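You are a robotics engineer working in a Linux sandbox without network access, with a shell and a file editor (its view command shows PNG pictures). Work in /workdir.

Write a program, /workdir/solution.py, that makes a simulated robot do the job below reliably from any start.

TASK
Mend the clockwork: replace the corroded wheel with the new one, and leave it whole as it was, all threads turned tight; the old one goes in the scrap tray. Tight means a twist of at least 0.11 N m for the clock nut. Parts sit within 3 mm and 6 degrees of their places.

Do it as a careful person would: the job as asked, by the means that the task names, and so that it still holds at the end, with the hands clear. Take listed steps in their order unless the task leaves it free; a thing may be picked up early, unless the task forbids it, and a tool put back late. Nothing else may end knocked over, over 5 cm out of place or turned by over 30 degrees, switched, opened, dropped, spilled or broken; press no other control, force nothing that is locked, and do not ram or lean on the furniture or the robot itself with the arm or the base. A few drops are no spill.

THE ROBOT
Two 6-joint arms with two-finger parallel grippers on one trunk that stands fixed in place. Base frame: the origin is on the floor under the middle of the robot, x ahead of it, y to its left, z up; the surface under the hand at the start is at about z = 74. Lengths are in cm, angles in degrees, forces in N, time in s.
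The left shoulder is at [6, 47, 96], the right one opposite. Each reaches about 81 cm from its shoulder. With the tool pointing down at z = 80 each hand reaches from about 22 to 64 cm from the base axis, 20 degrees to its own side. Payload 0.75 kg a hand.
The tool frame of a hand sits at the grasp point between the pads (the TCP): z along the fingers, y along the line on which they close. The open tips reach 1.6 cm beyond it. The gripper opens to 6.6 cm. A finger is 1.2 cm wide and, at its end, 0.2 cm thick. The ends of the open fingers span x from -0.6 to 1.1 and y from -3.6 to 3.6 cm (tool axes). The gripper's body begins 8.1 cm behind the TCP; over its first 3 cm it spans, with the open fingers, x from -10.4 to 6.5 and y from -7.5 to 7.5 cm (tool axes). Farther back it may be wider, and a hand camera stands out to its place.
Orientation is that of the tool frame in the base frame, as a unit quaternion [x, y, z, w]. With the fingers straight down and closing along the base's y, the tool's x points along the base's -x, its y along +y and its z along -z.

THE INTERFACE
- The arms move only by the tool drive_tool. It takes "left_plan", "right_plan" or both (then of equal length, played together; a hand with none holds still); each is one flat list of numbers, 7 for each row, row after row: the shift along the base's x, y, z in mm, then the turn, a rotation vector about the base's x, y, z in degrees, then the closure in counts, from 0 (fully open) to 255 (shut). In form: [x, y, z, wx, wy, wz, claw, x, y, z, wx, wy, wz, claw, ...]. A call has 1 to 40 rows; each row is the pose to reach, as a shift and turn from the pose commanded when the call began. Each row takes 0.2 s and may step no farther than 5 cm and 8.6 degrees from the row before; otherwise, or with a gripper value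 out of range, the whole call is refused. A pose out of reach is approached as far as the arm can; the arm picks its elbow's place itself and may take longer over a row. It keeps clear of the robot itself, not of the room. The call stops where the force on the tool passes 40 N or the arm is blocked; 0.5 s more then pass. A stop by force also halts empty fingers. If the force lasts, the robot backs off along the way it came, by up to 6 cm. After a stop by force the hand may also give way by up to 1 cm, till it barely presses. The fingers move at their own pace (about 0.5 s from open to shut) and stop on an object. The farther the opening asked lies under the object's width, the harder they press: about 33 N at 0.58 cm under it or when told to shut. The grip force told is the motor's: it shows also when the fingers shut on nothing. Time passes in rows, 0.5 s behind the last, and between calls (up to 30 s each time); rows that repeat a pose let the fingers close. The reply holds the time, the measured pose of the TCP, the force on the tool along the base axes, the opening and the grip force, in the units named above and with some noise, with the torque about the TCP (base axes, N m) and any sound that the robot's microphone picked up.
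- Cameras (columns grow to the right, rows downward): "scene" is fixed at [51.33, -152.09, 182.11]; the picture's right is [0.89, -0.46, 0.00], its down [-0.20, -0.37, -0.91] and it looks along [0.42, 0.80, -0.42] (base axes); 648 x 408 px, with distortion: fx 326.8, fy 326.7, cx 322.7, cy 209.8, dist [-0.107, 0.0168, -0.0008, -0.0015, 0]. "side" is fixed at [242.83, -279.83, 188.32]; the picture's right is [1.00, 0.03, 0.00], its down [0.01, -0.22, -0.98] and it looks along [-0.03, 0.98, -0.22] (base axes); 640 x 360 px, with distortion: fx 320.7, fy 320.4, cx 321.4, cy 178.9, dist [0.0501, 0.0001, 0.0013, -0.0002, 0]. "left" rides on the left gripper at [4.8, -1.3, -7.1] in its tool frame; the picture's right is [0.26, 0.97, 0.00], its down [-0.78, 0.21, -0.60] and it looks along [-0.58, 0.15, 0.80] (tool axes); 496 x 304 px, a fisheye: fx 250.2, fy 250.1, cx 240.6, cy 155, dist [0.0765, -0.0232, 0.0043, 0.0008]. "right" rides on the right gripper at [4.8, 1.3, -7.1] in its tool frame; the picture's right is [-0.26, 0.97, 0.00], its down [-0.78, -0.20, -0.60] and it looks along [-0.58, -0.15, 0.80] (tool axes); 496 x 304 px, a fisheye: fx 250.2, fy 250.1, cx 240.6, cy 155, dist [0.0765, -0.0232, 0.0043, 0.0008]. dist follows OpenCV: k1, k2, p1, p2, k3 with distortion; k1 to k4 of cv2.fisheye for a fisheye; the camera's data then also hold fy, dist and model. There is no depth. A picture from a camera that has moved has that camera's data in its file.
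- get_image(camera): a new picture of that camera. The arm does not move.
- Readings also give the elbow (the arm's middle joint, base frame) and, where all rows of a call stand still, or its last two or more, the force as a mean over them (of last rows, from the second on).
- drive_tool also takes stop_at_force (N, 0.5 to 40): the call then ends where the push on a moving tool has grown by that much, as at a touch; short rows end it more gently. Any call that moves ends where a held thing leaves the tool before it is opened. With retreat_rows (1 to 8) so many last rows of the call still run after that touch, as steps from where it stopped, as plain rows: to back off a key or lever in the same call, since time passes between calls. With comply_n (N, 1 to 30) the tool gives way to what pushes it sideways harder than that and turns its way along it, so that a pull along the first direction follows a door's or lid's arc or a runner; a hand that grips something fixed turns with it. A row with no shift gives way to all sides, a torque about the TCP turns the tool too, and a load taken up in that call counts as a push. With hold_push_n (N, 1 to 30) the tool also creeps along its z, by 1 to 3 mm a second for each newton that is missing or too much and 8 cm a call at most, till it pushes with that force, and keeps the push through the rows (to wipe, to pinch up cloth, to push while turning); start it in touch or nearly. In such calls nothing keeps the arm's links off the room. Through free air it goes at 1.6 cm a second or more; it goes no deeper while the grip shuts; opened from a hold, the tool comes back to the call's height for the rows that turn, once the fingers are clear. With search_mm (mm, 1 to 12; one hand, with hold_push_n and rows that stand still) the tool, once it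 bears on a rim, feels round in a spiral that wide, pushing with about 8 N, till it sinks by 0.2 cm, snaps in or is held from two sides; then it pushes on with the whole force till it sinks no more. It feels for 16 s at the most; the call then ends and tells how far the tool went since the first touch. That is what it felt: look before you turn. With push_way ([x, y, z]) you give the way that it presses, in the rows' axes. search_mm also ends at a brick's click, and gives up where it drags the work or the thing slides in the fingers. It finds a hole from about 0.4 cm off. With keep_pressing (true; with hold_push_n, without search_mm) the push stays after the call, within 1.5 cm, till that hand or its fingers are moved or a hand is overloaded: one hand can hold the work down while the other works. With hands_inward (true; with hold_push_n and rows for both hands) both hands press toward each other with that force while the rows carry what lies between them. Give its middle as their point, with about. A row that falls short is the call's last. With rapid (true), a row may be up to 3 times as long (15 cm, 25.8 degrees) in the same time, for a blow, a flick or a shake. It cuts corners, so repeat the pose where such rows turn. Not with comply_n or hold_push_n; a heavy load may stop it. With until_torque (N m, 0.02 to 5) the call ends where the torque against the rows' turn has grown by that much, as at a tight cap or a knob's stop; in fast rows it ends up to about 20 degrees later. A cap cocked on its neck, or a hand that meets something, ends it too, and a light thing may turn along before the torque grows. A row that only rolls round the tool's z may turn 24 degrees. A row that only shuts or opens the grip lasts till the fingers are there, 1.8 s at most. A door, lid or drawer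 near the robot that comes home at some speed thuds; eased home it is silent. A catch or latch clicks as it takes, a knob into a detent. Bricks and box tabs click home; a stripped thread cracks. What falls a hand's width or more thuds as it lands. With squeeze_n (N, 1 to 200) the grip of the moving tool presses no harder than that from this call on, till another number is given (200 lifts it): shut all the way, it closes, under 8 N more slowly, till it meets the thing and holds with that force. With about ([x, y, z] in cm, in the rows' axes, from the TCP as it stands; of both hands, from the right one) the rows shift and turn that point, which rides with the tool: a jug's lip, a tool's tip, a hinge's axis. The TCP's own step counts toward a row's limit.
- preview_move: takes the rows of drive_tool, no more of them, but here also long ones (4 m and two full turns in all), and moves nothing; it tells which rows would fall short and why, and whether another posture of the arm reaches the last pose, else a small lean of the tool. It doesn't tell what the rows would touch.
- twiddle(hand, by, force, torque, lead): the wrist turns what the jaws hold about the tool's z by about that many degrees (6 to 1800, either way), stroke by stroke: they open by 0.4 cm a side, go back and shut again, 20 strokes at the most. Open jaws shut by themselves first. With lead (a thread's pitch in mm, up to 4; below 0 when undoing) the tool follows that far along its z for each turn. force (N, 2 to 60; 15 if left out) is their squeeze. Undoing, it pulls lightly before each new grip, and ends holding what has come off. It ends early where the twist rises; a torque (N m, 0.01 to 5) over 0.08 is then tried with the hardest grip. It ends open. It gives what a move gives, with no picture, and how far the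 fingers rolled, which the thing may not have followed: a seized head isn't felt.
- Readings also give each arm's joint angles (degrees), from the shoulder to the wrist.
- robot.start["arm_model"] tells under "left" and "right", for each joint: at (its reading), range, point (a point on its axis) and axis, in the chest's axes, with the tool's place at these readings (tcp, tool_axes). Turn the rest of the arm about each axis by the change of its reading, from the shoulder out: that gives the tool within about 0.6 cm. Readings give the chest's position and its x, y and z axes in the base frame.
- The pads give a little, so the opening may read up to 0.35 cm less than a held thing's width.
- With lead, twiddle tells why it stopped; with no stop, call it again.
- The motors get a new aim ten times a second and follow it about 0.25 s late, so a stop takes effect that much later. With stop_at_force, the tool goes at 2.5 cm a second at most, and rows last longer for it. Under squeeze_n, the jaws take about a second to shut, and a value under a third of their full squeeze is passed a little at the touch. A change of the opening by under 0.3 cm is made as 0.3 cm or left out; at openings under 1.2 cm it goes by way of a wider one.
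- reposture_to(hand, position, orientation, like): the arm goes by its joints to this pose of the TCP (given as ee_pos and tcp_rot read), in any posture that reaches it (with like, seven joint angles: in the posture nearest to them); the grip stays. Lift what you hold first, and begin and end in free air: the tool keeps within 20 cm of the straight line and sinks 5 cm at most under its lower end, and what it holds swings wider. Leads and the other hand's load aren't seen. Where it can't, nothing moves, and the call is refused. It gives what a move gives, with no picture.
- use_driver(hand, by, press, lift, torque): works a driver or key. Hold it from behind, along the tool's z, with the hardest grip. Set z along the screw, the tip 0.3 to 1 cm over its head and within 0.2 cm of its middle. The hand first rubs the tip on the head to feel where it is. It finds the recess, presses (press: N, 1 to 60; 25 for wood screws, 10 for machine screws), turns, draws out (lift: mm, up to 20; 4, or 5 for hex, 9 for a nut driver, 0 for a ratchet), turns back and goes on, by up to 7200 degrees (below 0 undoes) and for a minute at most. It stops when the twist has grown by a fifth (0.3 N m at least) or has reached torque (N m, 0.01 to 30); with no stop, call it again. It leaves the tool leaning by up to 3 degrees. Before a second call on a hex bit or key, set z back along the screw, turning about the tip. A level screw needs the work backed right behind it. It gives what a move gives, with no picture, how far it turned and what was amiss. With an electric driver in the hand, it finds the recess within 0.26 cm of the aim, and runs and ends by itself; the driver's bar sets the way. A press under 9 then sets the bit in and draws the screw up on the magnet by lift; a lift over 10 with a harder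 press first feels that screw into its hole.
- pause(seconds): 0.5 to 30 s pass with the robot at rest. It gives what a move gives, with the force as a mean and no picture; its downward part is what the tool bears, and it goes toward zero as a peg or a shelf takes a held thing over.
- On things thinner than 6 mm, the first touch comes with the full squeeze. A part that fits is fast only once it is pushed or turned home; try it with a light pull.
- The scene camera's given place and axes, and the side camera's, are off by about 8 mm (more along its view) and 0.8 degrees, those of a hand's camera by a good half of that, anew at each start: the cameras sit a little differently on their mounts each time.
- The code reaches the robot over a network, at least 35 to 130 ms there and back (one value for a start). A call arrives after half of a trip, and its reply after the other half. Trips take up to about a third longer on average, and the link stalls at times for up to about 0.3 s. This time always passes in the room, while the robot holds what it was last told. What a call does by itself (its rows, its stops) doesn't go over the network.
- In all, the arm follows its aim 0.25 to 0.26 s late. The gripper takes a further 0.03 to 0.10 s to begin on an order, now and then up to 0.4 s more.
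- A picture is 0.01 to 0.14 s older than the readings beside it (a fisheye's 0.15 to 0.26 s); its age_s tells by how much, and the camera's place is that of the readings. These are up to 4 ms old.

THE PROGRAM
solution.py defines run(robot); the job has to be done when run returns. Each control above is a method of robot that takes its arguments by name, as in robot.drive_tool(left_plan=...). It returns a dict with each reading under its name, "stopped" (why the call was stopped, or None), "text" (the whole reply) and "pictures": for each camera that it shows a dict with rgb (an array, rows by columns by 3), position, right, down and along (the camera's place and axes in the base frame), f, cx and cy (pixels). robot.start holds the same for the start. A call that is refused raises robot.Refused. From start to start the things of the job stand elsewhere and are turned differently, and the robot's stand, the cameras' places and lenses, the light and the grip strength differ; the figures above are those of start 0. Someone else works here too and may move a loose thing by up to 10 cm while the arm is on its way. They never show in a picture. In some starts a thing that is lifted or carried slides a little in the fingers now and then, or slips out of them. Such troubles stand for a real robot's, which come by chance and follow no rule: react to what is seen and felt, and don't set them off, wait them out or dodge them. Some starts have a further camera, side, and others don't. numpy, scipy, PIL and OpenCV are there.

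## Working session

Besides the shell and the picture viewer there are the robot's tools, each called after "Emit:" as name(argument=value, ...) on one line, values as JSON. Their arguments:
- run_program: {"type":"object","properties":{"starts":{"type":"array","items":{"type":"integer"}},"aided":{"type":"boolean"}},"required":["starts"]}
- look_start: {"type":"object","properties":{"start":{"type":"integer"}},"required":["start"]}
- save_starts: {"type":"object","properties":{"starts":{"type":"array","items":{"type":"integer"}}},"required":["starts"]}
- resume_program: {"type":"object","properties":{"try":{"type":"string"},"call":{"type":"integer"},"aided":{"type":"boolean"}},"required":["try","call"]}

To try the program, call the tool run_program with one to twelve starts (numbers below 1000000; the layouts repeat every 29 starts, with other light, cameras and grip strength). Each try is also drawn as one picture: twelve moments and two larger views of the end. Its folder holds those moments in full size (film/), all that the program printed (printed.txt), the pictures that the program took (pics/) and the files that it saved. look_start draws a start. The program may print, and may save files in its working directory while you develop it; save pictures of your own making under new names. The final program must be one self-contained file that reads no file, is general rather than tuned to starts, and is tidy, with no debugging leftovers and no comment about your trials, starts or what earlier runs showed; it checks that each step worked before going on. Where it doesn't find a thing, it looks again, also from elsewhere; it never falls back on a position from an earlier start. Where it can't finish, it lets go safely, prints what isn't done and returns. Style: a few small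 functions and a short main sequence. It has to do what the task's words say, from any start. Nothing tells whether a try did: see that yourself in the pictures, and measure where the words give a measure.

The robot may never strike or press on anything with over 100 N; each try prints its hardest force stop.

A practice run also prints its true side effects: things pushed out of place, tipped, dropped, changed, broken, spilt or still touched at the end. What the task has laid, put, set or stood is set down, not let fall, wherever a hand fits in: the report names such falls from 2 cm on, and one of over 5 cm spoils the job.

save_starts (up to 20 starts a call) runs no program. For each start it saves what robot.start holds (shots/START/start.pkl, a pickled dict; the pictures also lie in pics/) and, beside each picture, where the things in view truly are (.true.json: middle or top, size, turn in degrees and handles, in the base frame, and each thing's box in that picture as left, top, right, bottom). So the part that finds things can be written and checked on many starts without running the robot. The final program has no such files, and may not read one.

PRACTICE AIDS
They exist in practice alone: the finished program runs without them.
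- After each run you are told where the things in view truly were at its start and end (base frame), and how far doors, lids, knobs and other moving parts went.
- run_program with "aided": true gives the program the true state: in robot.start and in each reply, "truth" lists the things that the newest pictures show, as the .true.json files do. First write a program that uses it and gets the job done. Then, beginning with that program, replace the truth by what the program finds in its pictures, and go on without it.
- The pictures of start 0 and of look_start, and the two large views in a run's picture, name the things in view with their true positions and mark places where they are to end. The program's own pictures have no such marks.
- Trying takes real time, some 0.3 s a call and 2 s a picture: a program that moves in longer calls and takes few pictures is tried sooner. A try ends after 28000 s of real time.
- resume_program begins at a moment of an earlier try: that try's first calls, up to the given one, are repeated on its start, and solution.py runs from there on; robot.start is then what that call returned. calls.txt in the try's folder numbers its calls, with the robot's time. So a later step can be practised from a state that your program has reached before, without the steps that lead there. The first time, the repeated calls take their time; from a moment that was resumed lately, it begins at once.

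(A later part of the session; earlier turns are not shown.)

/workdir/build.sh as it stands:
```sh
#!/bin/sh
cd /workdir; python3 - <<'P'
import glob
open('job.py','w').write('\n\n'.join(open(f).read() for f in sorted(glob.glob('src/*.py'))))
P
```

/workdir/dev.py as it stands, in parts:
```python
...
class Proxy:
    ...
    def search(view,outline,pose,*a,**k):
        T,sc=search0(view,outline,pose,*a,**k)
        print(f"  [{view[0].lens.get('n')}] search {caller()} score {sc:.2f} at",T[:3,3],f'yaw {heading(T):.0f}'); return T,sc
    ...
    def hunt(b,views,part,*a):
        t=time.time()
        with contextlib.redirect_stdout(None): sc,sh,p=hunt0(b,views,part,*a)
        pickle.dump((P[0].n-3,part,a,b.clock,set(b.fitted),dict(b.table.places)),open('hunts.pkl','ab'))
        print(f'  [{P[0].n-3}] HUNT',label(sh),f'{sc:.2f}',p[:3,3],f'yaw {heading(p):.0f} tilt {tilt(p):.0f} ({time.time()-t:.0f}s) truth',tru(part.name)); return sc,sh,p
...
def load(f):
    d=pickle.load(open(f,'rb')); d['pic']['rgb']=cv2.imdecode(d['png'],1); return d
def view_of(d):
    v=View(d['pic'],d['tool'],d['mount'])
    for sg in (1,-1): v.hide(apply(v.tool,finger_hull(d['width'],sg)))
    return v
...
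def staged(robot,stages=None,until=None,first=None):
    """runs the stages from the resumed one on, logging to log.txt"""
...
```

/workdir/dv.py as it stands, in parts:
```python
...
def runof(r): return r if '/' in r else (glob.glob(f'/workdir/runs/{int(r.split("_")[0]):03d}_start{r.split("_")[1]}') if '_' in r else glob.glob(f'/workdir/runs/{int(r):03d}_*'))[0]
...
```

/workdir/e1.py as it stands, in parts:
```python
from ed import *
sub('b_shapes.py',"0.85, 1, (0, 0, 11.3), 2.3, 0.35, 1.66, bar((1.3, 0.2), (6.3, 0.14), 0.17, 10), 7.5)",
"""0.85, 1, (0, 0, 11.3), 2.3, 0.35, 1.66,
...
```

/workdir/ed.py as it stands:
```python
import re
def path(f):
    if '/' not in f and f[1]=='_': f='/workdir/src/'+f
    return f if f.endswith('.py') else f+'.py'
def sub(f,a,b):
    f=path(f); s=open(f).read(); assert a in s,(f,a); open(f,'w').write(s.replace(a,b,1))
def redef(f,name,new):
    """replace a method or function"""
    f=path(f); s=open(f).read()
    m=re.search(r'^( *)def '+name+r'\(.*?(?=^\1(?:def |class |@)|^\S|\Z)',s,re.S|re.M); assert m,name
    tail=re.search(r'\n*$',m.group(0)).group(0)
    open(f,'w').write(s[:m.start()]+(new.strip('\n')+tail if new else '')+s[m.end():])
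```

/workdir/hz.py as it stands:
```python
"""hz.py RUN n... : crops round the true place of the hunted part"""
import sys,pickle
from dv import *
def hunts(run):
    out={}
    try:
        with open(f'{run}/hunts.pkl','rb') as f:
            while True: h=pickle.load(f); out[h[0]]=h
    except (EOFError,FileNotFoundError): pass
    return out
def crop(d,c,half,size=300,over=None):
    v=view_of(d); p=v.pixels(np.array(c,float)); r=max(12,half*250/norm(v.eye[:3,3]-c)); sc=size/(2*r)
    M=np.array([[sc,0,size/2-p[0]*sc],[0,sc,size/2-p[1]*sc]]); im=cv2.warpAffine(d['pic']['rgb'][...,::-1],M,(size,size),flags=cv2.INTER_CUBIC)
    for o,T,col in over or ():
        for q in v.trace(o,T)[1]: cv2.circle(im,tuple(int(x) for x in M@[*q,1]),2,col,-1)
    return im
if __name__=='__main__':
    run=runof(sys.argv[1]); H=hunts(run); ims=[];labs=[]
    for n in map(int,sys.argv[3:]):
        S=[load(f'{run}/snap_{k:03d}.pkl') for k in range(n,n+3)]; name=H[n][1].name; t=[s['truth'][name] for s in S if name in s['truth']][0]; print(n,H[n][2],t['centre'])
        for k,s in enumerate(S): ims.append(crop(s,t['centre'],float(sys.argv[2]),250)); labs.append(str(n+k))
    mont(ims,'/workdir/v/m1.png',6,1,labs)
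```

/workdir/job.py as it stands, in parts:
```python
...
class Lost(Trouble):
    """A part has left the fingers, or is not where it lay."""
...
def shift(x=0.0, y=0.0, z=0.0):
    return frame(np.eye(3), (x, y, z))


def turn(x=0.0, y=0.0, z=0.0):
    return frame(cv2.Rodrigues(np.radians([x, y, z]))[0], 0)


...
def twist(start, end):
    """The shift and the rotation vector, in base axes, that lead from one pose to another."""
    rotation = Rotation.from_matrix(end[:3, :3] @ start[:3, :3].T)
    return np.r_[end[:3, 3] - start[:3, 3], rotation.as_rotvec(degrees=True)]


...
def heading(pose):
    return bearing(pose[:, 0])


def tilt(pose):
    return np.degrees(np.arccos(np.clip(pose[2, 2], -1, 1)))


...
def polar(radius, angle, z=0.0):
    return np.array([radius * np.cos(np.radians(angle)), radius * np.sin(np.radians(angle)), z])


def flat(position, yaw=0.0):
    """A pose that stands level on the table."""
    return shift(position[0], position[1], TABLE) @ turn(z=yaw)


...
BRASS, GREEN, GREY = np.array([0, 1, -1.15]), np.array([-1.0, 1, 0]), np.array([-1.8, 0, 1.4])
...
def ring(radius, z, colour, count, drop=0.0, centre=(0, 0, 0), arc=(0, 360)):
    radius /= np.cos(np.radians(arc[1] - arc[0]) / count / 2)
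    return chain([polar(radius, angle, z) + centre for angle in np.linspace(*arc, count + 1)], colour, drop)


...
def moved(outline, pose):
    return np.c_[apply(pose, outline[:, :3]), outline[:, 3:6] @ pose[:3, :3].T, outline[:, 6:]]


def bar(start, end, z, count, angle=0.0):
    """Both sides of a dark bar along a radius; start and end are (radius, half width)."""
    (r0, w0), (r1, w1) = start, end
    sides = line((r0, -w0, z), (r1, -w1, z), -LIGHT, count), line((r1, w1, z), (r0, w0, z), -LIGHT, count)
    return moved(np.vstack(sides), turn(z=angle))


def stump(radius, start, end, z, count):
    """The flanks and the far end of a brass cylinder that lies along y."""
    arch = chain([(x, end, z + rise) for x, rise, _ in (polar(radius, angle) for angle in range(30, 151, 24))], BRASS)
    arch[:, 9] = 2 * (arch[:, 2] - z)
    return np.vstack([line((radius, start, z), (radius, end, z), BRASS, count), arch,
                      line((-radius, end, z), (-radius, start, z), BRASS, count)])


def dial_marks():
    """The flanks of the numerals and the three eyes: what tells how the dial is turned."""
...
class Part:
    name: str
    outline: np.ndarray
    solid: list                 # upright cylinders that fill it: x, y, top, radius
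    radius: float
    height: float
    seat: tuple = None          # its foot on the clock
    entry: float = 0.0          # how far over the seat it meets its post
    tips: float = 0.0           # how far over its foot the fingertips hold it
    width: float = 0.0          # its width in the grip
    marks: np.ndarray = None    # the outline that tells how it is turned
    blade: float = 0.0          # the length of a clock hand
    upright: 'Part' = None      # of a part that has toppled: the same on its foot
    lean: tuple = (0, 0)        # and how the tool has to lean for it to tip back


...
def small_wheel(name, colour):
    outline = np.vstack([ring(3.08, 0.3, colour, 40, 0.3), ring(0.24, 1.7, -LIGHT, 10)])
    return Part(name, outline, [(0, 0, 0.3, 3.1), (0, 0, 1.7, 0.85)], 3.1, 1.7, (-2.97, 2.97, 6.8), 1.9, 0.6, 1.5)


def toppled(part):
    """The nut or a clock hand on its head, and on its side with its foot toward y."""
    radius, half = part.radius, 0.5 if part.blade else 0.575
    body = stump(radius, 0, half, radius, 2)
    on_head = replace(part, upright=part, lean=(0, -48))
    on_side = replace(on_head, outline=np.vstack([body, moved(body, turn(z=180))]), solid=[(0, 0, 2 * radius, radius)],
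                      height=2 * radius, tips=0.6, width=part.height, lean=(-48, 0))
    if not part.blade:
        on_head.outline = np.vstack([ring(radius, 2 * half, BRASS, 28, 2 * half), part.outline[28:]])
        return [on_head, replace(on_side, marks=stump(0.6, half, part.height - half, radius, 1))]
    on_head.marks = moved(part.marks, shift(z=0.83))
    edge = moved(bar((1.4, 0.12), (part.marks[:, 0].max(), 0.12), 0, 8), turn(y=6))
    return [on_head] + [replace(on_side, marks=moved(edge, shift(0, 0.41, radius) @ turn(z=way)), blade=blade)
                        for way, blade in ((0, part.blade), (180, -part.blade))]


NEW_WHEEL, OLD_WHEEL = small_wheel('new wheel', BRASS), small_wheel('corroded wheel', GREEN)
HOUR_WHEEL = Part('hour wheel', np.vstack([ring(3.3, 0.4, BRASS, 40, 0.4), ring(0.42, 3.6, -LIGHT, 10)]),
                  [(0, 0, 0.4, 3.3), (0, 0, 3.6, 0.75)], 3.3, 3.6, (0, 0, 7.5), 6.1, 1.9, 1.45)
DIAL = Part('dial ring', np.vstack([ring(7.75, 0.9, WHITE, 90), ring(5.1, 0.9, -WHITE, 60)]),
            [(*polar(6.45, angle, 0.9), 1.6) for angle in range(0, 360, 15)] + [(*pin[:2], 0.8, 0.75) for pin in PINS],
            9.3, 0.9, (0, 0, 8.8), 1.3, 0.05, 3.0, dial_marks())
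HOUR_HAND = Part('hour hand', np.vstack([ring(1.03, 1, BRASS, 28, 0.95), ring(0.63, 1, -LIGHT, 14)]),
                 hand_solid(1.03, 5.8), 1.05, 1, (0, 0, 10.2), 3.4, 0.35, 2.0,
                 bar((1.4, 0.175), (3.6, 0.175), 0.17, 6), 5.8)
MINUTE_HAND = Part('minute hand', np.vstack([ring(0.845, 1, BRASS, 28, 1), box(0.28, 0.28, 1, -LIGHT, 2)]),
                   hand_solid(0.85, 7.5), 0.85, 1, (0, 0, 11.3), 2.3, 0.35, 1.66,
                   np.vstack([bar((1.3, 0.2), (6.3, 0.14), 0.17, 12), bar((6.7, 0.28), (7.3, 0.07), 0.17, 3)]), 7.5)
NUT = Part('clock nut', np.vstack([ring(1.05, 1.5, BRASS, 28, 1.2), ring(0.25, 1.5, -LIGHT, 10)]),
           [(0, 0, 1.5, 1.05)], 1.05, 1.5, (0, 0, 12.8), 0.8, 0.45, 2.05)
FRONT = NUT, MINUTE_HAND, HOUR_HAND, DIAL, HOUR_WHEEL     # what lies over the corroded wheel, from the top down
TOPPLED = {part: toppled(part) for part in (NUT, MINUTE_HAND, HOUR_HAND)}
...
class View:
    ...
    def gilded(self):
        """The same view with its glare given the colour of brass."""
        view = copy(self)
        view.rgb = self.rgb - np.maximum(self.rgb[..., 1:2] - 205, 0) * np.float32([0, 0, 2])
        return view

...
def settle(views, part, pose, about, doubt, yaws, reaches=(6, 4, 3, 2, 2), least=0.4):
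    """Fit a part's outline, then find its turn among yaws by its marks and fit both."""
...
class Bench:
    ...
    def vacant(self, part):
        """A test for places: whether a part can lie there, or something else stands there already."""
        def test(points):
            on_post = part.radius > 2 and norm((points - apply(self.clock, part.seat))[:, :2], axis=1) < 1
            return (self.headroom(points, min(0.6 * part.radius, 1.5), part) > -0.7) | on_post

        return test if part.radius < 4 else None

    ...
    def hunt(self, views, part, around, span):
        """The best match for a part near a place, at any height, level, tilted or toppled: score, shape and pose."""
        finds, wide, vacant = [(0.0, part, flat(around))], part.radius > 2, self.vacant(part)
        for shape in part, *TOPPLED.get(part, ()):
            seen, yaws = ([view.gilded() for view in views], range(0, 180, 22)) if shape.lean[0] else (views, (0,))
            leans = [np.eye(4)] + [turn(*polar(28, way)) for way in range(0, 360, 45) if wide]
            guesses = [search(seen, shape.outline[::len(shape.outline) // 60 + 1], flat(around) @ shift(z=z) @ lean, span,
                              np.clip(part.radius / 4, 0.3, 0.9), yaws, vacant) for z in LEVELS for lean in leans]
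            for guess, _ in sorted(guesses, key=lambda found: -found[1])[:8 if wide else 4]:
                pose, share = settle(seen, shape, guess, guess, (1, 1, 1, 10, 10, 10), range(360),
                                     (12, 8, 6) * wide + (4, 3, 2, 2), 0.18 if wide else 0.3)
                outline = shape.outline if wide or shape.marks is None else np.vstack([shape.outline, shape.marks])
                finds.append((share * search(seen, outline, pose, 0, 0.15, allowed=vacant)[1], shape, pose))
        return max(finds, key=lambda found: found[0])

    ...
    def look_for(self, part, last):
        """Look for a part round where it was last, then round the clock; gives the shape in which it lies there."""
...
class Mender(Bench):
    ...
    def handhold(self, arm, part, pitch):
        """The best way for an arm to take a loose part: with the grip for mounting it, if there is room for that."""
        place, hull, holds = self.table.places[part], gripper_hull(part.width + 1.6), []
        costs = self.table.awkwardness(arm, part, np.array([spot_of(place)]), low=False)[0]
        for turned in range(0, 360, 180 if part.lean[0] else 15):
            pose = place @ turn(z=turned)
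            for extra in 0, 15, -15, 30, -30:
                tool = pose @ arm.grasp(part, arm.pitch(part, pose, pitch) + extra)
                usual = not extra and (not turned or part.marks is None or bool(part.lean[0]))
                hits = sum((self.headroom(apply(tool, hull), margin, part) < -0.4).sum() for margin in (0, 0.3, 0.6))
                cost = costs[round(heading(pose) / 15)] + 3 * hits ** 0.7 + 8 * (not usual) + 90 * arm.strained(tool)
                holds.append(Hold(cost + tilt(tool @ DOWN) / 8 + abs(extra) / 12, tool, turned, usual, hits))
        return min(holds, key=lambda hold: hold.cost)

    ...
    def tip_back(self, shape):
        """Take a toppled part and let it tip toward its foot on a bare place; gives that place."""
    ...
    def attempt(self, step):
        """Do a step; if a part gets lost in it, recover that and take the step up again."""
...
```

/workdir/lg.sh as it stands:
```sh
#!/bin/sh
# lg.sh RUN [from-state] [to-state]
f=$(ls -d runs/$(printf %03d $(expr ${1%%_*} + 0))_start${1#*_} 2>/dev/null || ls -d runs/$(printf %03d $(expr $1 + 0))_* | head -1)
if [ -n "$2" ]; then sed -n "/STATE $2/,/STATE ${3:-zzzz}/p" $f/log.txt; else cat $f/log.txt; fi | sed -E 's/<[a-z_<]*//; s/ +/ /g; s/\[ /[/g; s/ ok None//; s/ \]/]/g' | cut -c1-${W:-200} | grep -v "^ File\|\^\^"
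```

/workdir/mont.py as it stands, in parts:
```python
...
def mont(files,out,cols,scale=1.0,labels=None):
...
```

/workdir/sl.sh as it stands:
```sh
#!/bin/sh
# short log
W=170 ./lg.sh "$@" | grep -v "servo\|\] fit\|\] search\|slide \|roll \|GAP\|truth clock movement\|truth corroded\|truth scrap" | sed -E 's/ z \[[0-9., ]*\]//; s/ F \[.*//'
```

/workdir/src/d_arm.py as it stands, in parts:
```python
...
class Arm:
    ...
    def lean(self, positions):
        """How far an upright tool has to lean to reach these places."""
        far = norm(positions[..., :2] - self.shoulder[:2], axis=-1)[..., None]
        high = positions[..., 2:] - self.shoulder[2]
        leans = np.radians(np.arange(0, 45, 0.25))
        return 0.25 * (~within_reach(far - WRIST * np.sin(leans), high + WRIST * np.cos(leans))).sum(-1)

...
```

View /workdir/v/m1.png

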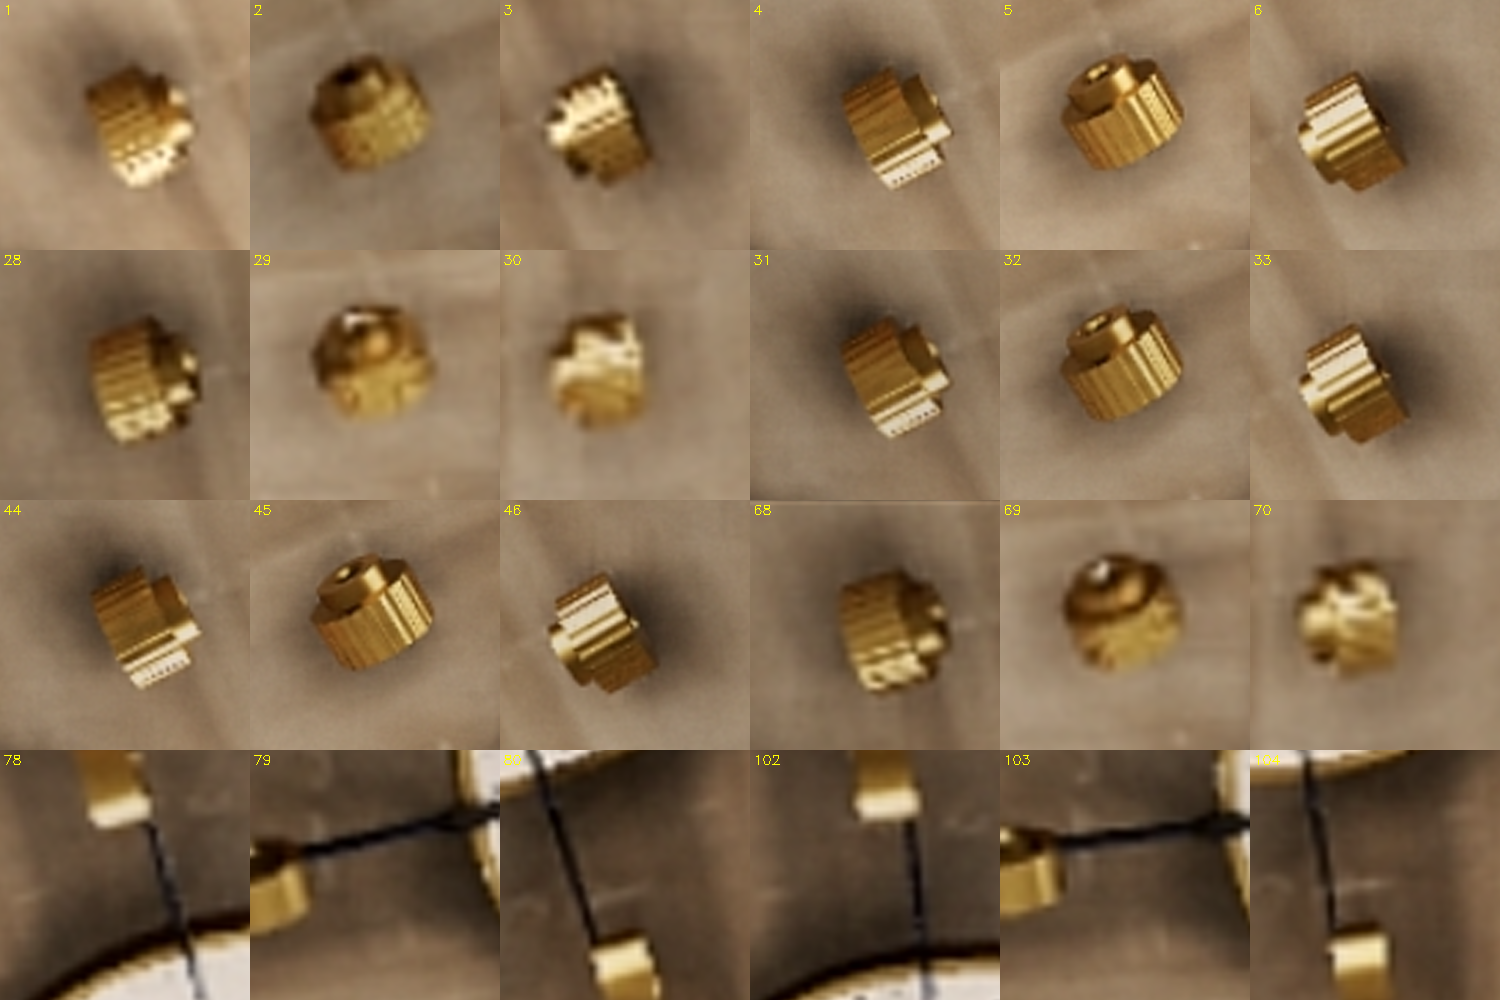

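```bash
cd /workdir && cat > hy.py <<'E'
"""hy.py RUN n... : rerun hunts offline and overlay"""
from hz import *
_B={}
def case(run,n):
    run=runof(run); h=hunts(run)[n]
    if run not in _B: _B[run]=pickle.load(open(glob.glob(run+'/state_*.pkl')[0],'rb'))[2]
    b=_B[run]; b.clock,b.fitted,b.table.places=h[3:]
    S=[load(f'{run}/snap_{k:03d}.pkl') for k in range(n,n+3)]; t=([s['truth'][h[1].name] for s in S if h[1].name in s['truth']]+[None])[0]
    return b,h[1],S,h[2],t
if __name__=='__main__':
    ims=[];labs=[]
    for n in map(int,sys.argv[2:]):
        b,part,S,args,t=case(sys.argv[1],n); sc,sh,p=b.hunt([view_of(s) for s in S],part,*args)
        print(n,sh,'%.2f'%sc,p[:3,3],'yaw %.0f tilt %.0f'%(heading(p),tilt(p)),t and (t['centre'],t['yaw']+90,t['tilt']))
        for k,s in enumerate(S): ims.append(crop(s,p[:3,3]+(0,0,1),2.2,250,[(sh.outline,p,(0,0,255))]+[(sh.marks,p,(255,0,0))]*(sh.marks is not None))); labs.append(str(n+k))
    mont(ims,'/workdir/v/m1.png',6,1,labs)
E
python3 hy.py 56_78 1 4 31 44 78 105
```

```text
1 clock nut#1 0.41 [ 41.59 -53.82  74.53] yaw -112 tilt 4 ([42.2, -54.0, 75.0], -85.0, 90)
4 clock nut#1 0.27 [ 41.74 -53.97  74.16] yaw -169 tilt 6 ([42.2, -54.0, 75.0], -85.0, 90)
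31 clock nut#1 0.23 [ 41.72 -53.98  74.22] yaw -172 tilt 8 ([42.2, -54.0, 75.0], -85.0, 90)
44 clock nut#1 0.22 [ 41.48 -53.68  74.63] yaw -149 tilt 15 ([42.2, -54.0, 75.0], -85.0, 90)
78 hour hand#1 0.13 [ 36.68 -38.41  85.76] yaw -153 tilt 7 ([33.9, -44.5, 75.2], 181.0, 90)
105 hour hand#1 0.63 [ 33.41 -46.66  74.43] yaw 90 tilt 5 ([33.9, -44.5, 75.2], 181.0, 90)
```

View /workdir/v/m1.png

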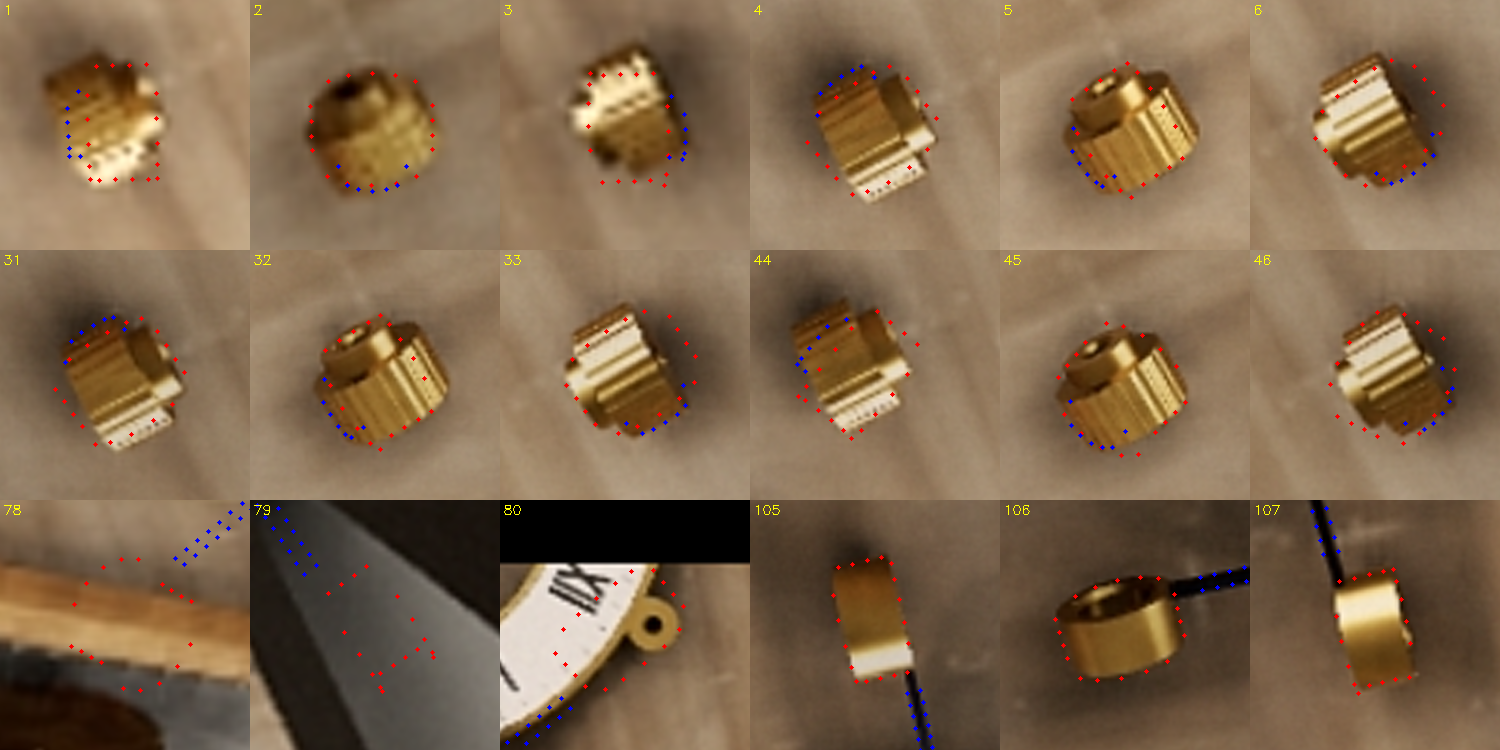

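```bash
cd /workdir && python3 - <<'E'
from ed import *
redef('b_shapes','toppled','''
def toppled(part):
    """The nut or a clock hand on its head, and on its side with its foot toward y."""
    radius = part.radius
    body = stump(radius, 0, 0.5, radius, 2)
    on_head = replace(part, upright=part, lean=(0, -48))
    on_side = replace(on_head, outline=np.vstack([body, moved(body, turn(z=180))]), solid=[(0, 0, 2 * radius, radius)],
                      height=2 * radius, tips=0.6, width=part.height, lean=(-48, 0))
    if not part.blade:
        on_head.outline = np.vstack([ring(radius, 1, BRASS, 28, 1), part.outline[28:]])
        on_side.outline = on_side.marks = np.vstack([np.delete(on_side.outline, [3, 4, 5], 0), stump(0.6, 0.5, 1, radius, 1)])
        return [on_head, on_side]
    on_head.marks = moved(part.marks, shift(z=0.83))
    edge = moved(bar((1.4, 0.12), (part.marks[:, 0].max(), 0.12), 0, 8), turn(y=6))
    return [on_head] + [replace(on_side, marks=moved(edge, shift(0, 0.41, radius) @ turn(z=way)), blade=blade)
                        for way, blade in ((0, part.blade), (180, -part.blade))]
''')
sub('f_bench',"range(0, 180, 22)) if","range(0, 180 if part.blade else 360, 20)) if")
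sub('f_bench',"[:8 if wide else 4]","[:8]")
E
./build.sh; python3 hy.py 56_78 1 4 31 44 68 78
```

```text
1 clock nut#1 0.53 [ 41.94 -53.97  73.95] yaw 97 tilt 3 ([42.2, -54.0, 75.0], -85.0, 90)
4 clock nut#1 0.68 [ 41.93 -54.06  74.17] yaw 95 tilt 7 ([42.2, -54.0, 75.0], -85.0, 90)
31 clock nut#1 0.55 [ 41.92 -54.06  74.19] yaw 95 tilt 6 ([42.2, -54.0, 75.0], -85.0, 90)
44 clock nut#1 0.56 [ 41.94 -54.1   74.08] yaw 96 tilt 8 ([42.2, -54.0, 75.0], -85.0, 90)
68 clock nut#1 0.43 [ 41.6  -53.57  74.26] yaw -114 tilt 12 ([42.2, -54.0, 75.0], -85.0, 90)
78 hour hand#2 0.15 [ 34.62 -41.19  80.69] yaw -140 tilt 13 ([33.9, -44.5, 75.2], 181.0, 90)
```

View /workdir/v/m1.png

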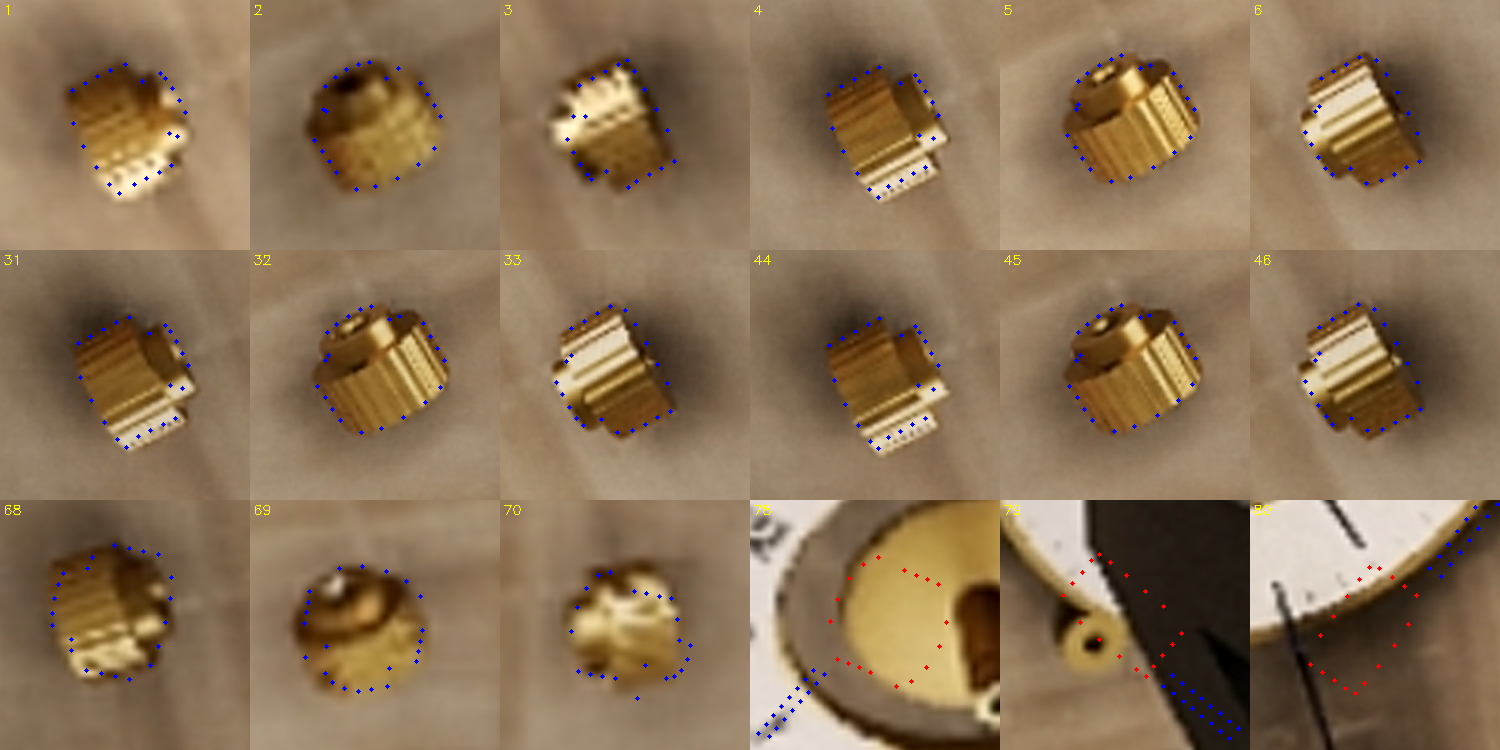

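```bash
cd /workdir && cat > t20.py <<'E'
from hy import *
b,part,S,args,t=case('56_78',78); V=[view_of(s).gilded() for s in S]; sh=TOPPLED[part][1]
for z in LEVELS:
    g,s=search(V,sh.outline,flat(args[0])@shift(z=z),14,0.3,range(0,180,20),b.vacant(part))
    f,s1=fit([(v,sh.outline) for v in V],g,g,(1,1,1,10,10,10),(4,3,2,2))
    p,share=settle(V,sh,g,g,(1,1,1,10,10,10),range(360),(4,3,2,2),0.3)
    print(z,g[:3,3],round(heading(g)),round(s,2),f[:3,3],twist(g,f)[3:],s1,search(V,sh.marks,f,0,0.13,range(360))[1],share)
E
python3 t20.py
```

```text
0 [ 42.1 -53.9  74. ] 0 0.93 [ 41.72 -53.8   74.46] [-5.21  3.61  2.46] 0.6904761904761905 0.19564774968596438 0.0
1.5 [ 41.5 -53.9  75.5] 120 0.73 [ 41.9  -53.91  74.55] [ 1.18 -6.4  -2.12] 0.625 0.2067857859674873 0.0
3 [ 32.8 -34.4  77. ] 0 0.47 [ 32.86 -34.31  76.84] [1.05 3.91 0.84] 0.3076923076923077 0.36665541945723035 0.22077922077922077
5 [ 32.5 -36.5  79. ] 0 0.53 [ 32.55 -36.54  79.1 ] [ 1.04 -1.55 -1.19] 0.24324324324324326 0.5029844428208959 0.24285714285714285
6.6 [ 34.6 -41.3  80.6] 80 0.44 [ 34.53 -41.31  80.62] [-1.31 -4.48  1.12] 0.22727272727272727 0.3118313022744605 0.2631578947368421
7.8 [ 42.4 -35.6  81.8] 100 0.45 [ 42.42 -35.66  81.83] [ 5.77 -2.58  1.62] 0.375 0.43032653097766493 0.46323529411764713
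9.7 [ 41.2 -38.   83.7] 100 0.49 [ 41.44 -38.16  83.83] [ 1.26 -0.83  1.84] 0.35714285714285715 0.3962604030510209 0.3356643356643357
11.5 [ 36.7 -38.3  85.5] 20 0.61 [ 36.62 -38.39  85.76] [-0.11 -4.83 -1.35] 0.35135135135135137 0.3123826566357973 0.32093023255813957
```

```bash
cd /workdir && cat > x5.py <<'E'
import sys; sys.path.insert(0,'/workdir')
from dev import *
# practice: topple the small parts on the table, then recover them
def topple(b,part,twice):
    head=TOPPLED[part][0]; b.table.places[head]=b.table.places.pop(part)
    try:
        last=b.tip_back(head)
        if twice:
            sh=b.look_for(part,last[:2,3])
            if sh and sh.lean[0]:
                sh.lean=(48,0)
                try: last=b.tip_back(sh)
                finally: sh.lean=(-48,0)
        return last
    except Lost as e: return e.pose
def lose(b,part,last):
    f=[Lost(part,last)]
    def step(b):
        if f: raise f.pop()
    b.attempt(step)
PLAN=(NUT,0),(NUT,1),(HOUR_HAND,1),(MINUTE_HAND,1)
def first(b):
    for part,twice in PLAN:
        print('##### topple',part.name)
        lose(b,part,topple(b,part,twice))
    b.stage=99
def run(robot): staged(robot,first=first)
E
cp x5.py solution.py
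```

```text
(no output)
```

Emit:
resume_program(try="054_start78", call=269, aided=true)

```text
start 78: the program ran to its end; ended at 2777 s after 986 calls; force stops 0; side effects: none; picture: runs/057_start78/film.png
truly, at the start (base frame, cm): clock movement middle [44.7, -12.4, 80.8], turned -36.0 degrees; hour wheel middle [44.7, -12.4, 83.3], turned -36.0 degrees; new wheel middle [44.1, 19.8, 74.9], turned 92.0 degrees; dial ring middle [45.1, -11.9, 83.2], turned -36.0 degrees; minute hand middle [46.7, -9.8, 85.8], turned -36.0 degrees; hour hand middle [46.1, -10.6, 84.7], turned -36.0 degrees; clock nut middle [44.7, -12.4, 87.1], turned -36.0 degrees; corroded wheel middle [40.5, -13.1, 81.7], turned -36.0 degrees; scrap tray top [52.0, -46.0, 74.4], turned -90.0 degrees; scrap tray middle [52.0, -46.0, 75.2], turned -90.0 degrees
truly, at the end (base frame, cm): clock movement middle [44.7, -12.4, 80.8], turned -36.0 degrees; hour wheel middle [33.8, -34.2, 75.8], turned -51.0 degrees; new wheel middle [44.1, 19.8, 74.9], turned 92.0 degrees; dial ring middle [34.2, -34.5, 74.4], turned -134.0 degrees; minute hand middle [49.8, -32.2, 74.5], turned -72.0 degrees; hour hand middle [35.6, -48.3, 74.5], turned -96.0 degrees; clock nut middle [41.9, -53.2, 75.0], turned -28.0 degrees; corroded wheel middle [40.5, -13.1, 81.7], turned -36.0 degrees; scrap tray top [52.0, -46.0, 74.4], turned -90.0 degrees; leaflet middle [74.1, 14.5, 87.3], turned 90.0 degrees; scrap tray middle [52.0, -46.0, 75.2], turned -90.0 degrees
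truly, parts that move: wool winder cone turns from 0 (shut) to 360 (open) degrees: 0 at the start, 0 to 0 on the way, 0 at the end
done strip_dial_ring Trouble('the clock nut was not found') lost ['clock nut', 'clock nut'] calls 986 pics 161 real 2786
```

```bash
cd /workdir && ./sl.sh 57_78 | grep -v "^ truth" | head -90
```

```text
resumed /workdir/runs/054_start78/state_strip_dial_ring.pkl
##### topple clock nut
 HOLD right clock nut#0 hits 0 cost 3.8 turned 0 usual True tilt 30
 grip grab 2.0 32.5 N at [42.07 -53.14 75.61]
=== STATE lost1_clock_nut t=395.1 calls 25
 >> drive_tool right hand out of reach, approached as far as the arm can: row 6 (row 6: joint 5 at its end (1 is at the shoulder); short by 1.6 cm and 0.0 degrees)
 [1] HUNT clock nut#1 0.53 [41.49 -53.2 74.01] yaw 94 tilt 4 (36s) truth [41.8, -53.3, 75.0] yaw 184 tilt 90
 [4] HUNT clock nut#1 0.49 [41.57 -53.46 74.19] yaw 93 tilt 14 (4s) truth [41.8, -53.3, 75.0] yaw 184 tilt 90
 HOLD right clock nut#1 hits 0 cost 3.1 turned 180 usual True tilt 14
 grip grab 1.46 32.7 N at [41.56 -53.29 76.48]
 [8] HUNT clock nut#0 0.62 [41.32 -52.79 74.14] yaw 0 tilt 19 (29s) truth [41.7, -52.9, 75.0] yaw -67 tilt 46
 [11] HUNT clock nut 0.42 [41.16 -52.78 74.27] yaw -1 tilt 17 (4s) truth [41.7, -52.9, 75.0] yaw -67 tilt 46
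##### topple clock nut
 HOLD right clock nut#0 hits 0 cost 3.3 turned 255 usual True tilt 13
 grip grab 2.06 32.7 N at [41.01 -53.29 76.13]
 [15] HUNT clock nut#1 0.69 [41.7 -52.99 74.24] yaw -159 tilt 14 (32s) truth [42.2, -53.6, 75.0] yaw -76 tilt 90
 [18] HUNT clock nut#1 0.81 [41.67 -53.23 74.3] yaw -166 tilt 2 (4s) truth [42.2, -53.6, 75.0] yaw -76 tilt 90
 HOLD right clock nut#1 hits 0 cost 0.4 turned 180 usual True tilt 0
 grip grab 1.47 33.0 N at [41.98 -53.31 76.1]
=== STATE lost2_clock_nut t=728.8 calls 170
 [22] HUNT clock nut#0 0.79 [41.12 -52.24 74.04] yaw 0 tilt 3 (32s) truth [41.5, -52.3, 74.7] yaw 231 tilt 180
 [25] HUNT clock nut#0 0.79 [41.01 -52.24 74.26] yaw -0 tilt 1 (4s) truth [41.5, -52.3, 74.7] yaw 231 tilt 180
 HOLD right clock nut#0 hits 0 cost 3.9 turned 345 usual True tilt 30
 grip grab 2.02 32.7 N at [42.2 -52.63 75.58]
 [29] HUNT clock nut#1 0.61 [40.83 -53.09 74.05] yaw -82 tilt 4 (34s) truth [41.5, -53.2, 75.0] yaw -81 tilt 90
 [32] HUNT clock nut#1 0.63 [40.81 -53.31 74.22] yaw -82 tilt 8 (4s) truth [41.5, -53.2, 75.0] yaw -81 tilt 90
 HOLD right clock nut#1 hits 0 cost 1.1 turned 0 usual True tilt 0
 grip grab 1.47 33.3 N at [40.75 -53.49 76.23]
 [36] HUNT clock nut#1 0.34 [41.38 -53.21 73.79] yaw 121 tilt 14 (34s) truth [41.8, -53.3, 75.0] yaw 15 tilt 46
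 [39] HUNT clock nut#1 0.31 [40.88 -53.38 74.22] yaw -82 tilt 21 (4s) truth [41.8, -53.3, 75.0] yaw 15 tilt 46
 [42] HUNT clock nut#1 0.15 [46.63 -20.11 83.42] yaw -166 tilt 8 (21s) truth None
 [45] HUNT clock nut#0 0.15 [37.86 -2.27 78.73] yaw 0 tilt 8 (31s) truth [41.8, -53.3, 75.0] yaw 15 tilt 46
 [48] HUNT clock nut 0.25 [43.26 -5.86 85.41] yaw -0 tilt 10 (33s) truth [41.8, -53.3, 75.0] yaw 15 tilt 46
 [51] HUNT clock nut 0.03 [44.35 -7.36 83.68] yaw -0 tilt 5 (3s) truth [41.8, -53.3, 75.0] yaw 15 tilt 46
 [54] HUNT clock nut#1 0.19 [43.56 -19.31 85.18] yaw -178 tilt 4 (31s) truth [41.8, -53.3, 75.0] yaw 15 tilt 46
 [57] HUNT clock nut#1 0.10 [45. -20. 85.43] yaw 172 tilt 2 (3s) truth None
 [60] HUNT clock nut#1 0.17 [36.48 5.2 83.43] yaw 165 tilt 11 (34s) truth None
 [63] HUNT clock nut#0 0.42 [41.47 -53.12 74.27] yaw -0 tilt 18 (32s) truth [41.8, -53.3, 75.0] yaw 15 tilt 46
 [66] HUNT clock nut#0 0.36 [41.46 -53.18 74.27] yaw -0 tilt 19 (4s) truth [41.8, -53.3, 75.0] yaw 15 tilt 46
 HOLD right clock nut#0 hits 0 cost 2.8 turned 75 usual True tilt 11
 grip grab 2.22 33.0 N at [41.68 -52.91 76.24]
 [70] HUNT clock nut#1 0.58 [40.93 -52.72 74.19] yaw 5 tilt 7 (28s) truth [41.3, -52.5, 75.0] yaw 93 tilt 90
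 [73] HUNT clock nut#1 0.67 [40.96 -52.69 74.26] yaw 3 tilt 8 (3s) truth [41.3, -52.5, 75.0] yaw 93 tilt 90
 HOLD right clock nut#1 hits 0 cost 0.2 turned 0 usual True tilt 0
 grip grab 1.47 32.8 N at [40.98 -52.76 76.19]
 [77] HUNT clock nut#0 0.43 [41.56 -53.13 74.55] yaw -0 tilt 6 (28s) truth [41.9, -53.2, 75.0] yaw 62 tilt 46
 [80] HUNT clock nut#1 0.32 [41.04 -53.22 74.3] yaw -86 tilt 20 (3s) truth [41.9, -53.2, 75.0] yaw 62 tilt 46
 [83] HUNT clock nut#1 0.17 [46.62 -20.11 83.47] yaw -166 tilt 7 (19s) truth None
 [86] HUNT clock nut 0.14 [36.92 -23.64 84.86] yaw 0 tilt 6 (24s) truth [41.9, -53.2, 75.0] yaw 62 tilt 46
 [89] HUNT clock nut#0 0.18 [43.73 20.01 75.3] yaw -0 tilt 9 (26s) truth [41.9, -53.2, 75.0] yaw 62 tilt 46
 [92] HUNT clock nut 0.13 [43.61 19.85 76.57] yaw 0 tilt 2 (3s) truth [41.9, -53.2, 75.0] yaw 62 tilt 46
 [95] HUNT clock nut#0 0.21 [46.1 -32.95 75.56] yaw -0 tilt 11 (26s) truth [41.9, -53.2, 75.0] yaw 62 tilt 46
 [98] HUNT clock nut#0 0.11 [46.21 -33.15 75.29] yaw -0 tilt 15 (3s) truth [41.9, -53.2, 75.0] yaw 62 tilt 46
 [101] HUNT clock nut#1 0.19 [37.01 4.88 83.26] yaw 179 tilt 5 (30s) truth [41.9, -53.2, 75.0] yaw 62 tilt 46
 [104] HUNT clock nut 0.04 [39.07 3.27 83.62] yaw 0 tilt 3 (3s) truth [41.9, -53.2, 75.0] yaw 62 tilt 46
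 [107] HUNT clock nut#0 0.41 [41.66 -52.96 74.3] yaw -0 tilt 20 (27s) truth [41.9, -53.2, 75.0] yaw 62 tilt 46
 [110] HUNT clock nut#1 0.29 [41.55 -53.18 74.67] yaw 2 tilt 4 (3s) truth [41.9, -53.2, 75.0] yaw 62 tilt 46
 [113] HUNT clock nut#1 0.17 [45.83 -9.05 85.58] yaw 20 tilt 10 (21s) truth [41.9, -53.2, 75.0] yaw 62 tilt 46
 grip grab 2.94 32.8 N at [39.22 -16.75 83.88]
 HOLD right dial ring hits 0 cost 0.0 turned 0 usual True tilt 0
 grip grab 1.47 33.8 N at [44.25 -12.03 84.85]
 HOLD right hour wheel hits 0 cost 0.1 turned 0 usual True tilt 0
 [120] HUNT clock nut#0 0.48 [41.56 -53.07 74.39] yaw -0 tilt 7 (29s) truth [41.9, -53.2, 75.0] yaw 62 tilt 46
 [123] HUNT clock nut#0 0.35 [41.6 -53.06 74.26] yaw -0 tilt 20 (3s) truth [41.9, -53.2, 75.0] yaw 62 tilt 46
 [126] HUNT clock nut#0 0.15 [51.25 -3.76 78.73] yaw 0 tilt 4 (22s) truth [41.9, -53.2, 75.0] yaw 62 tilt 46
 [129] HUNT clock nut#1 0.24 [33.61 -25.14 74.35] yaw -99 tilt 6 (25s) truth [41.9, -53.2, 75.0] yaw 62 tilt 46
 [132] HUNT clock nut#1 0.09 [31.96 -23.66 85.41] yaw -71 tilt 4 (3s) truth [41.9, -53.2, 75.0] yaw 62 tilt 46
 [135] HUNT clock nut#1 0.20 [39.85 -0.36 77.26] yaw 100 tilt 15 (28s) truth [41.9, -53.2, 75.0] yaw 62 tilt 46
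 [138] HUNT clock nut#0 0.05 [40.75 0.93 78.84] yaw -0 tilt 12 (3s) truth [41.9, -53.2, 75.0] yaw 62 tilt 46
 [141] HUNT clock nut#0 0.18 [46.17 -33. 75.52] yaw 0 tilt 7 (27s) truth [41.9, -53.2, 75.0] yaw 62 tilt 46
 [144] HUNT clock nut#1 0.08 [46.07 -32.92 75.01] yaw 136 tilt 12 (3s) truth [41.9, -53.2, 75.0] yaw 62 tilt 46
 [147] HUNT clock nut#1 0.15 [36.75 5.06 83.59] yaw 174 tilt 5 (29s) truth [41.9, -53.2, 75.0] yaw 62 tilt 46
 [150] HUNT clock nut#0 0.38 [41.57 -52.99 74.38] yaw 0 tilt 16 (26s) truth [41.9, -53.2, 75.0] yaw 62 tilt 46
 [153] HUNT clock nut#1 0.30 [41.36 -53.42 73.97] yaw 114 tilt 19 (3s) truth [41.9, -53.2, 75.0] yaw 62 tilt 46
 [156] HUNT clock nut 0.13 [47.8 -1.75 76.8] yaw 0 tilt 2 (22s) truth None
Traceback (most recent call last):
job.Trouble: the clock nut was not found
```

```bash
cd /workdir && python3 - <<'E'
from ed import *
sub('b_shapes',"    upright: 'Part' = None ","    slant: float = 0.0          # how far it may rest tilted after a fall\n    upright: 'Part' = None ")
sub('b_shapes',"replace(part, upright=part, lean=(0, -48))","replace(part, slant=0, upright=part, lean=(0, -48))")
sub('b_shapes',"(-2.97, 2.97, 6.8), 1.9, 0.6, 1.5)","(-2.97, 2.97, 6.8), 1.9, 0.6, 1.5,\n                slant=28)")
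sub('b_shapes',"6.1, 1.9, 1.45)","6.1, 1.9, 1.45, slant=28)")
sub('b_shapes',"3.0, dial_marks())","3.0, dial_marks(), slant=28)")
sub('b_shapes',"0.8, 0.45, 2.05)","0.8, 0.45, 2.05, slant=46)")
sub('f_bench',"[turn(*polar(28, way)) for way in range(0, 360, 45) if wide]","[turn(*polar(shape.slant, way)) for way in range(0, 360, 45) if shape.slant]")
sub('g_work',"for extra in 0, 15, -15, 30, -30:","for extra in 0, 15, -15, -30:")
E
./build.sh; python3 hy.py 57_78 11 39 66 80 110 25 4 8
```

```text
11 clock nut 0.81 [ 40.99 -53.31  74.61] yaw -1 tilt 45 ([41.7, -52.9, 75.0], -67.0, 46)
39 clock nut 0.75 [ 41.16 -52.66  74.64] yaw 7 tilt 47 ([41.8, -53.3, 75.0], 15.0, 46)
66 clock nut 0.75 [ 41.16 -52.66  74.67] yaw 7 tilt 46 ([41.8, -53.3, 75.0], 15.0, 46)
80 clock nut 0.75 [ 41.31 -52.58  74.64] yaw 7 tilt 47 ([41.9, -53.2, 75.0], 62.0, 46)
110 clock nut 0.68 [ 41.26 -52.58  74.69] yaw -1 tilt 46 ([41.9, -53.2, 75.0], 62.0, 46)
25 clock nut#0 0.79 [ 41.01 -52.24  74.26] yaw -0 tilt 1 ([41.5, -52.3, 74.7], 231.0, 180)
4 clock nut#1 0.49 [ 41.57 -53.46  74.19] yaw 93 tilt 14 ([41.8, -53.3, 75.0], 184.0, 90)
8 clock nut 0.71 [ 41.05 -53.29  74.38] yaw -1 tilt 44 ([41.7, -52.9, 75.0], -67.0, 46)
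```

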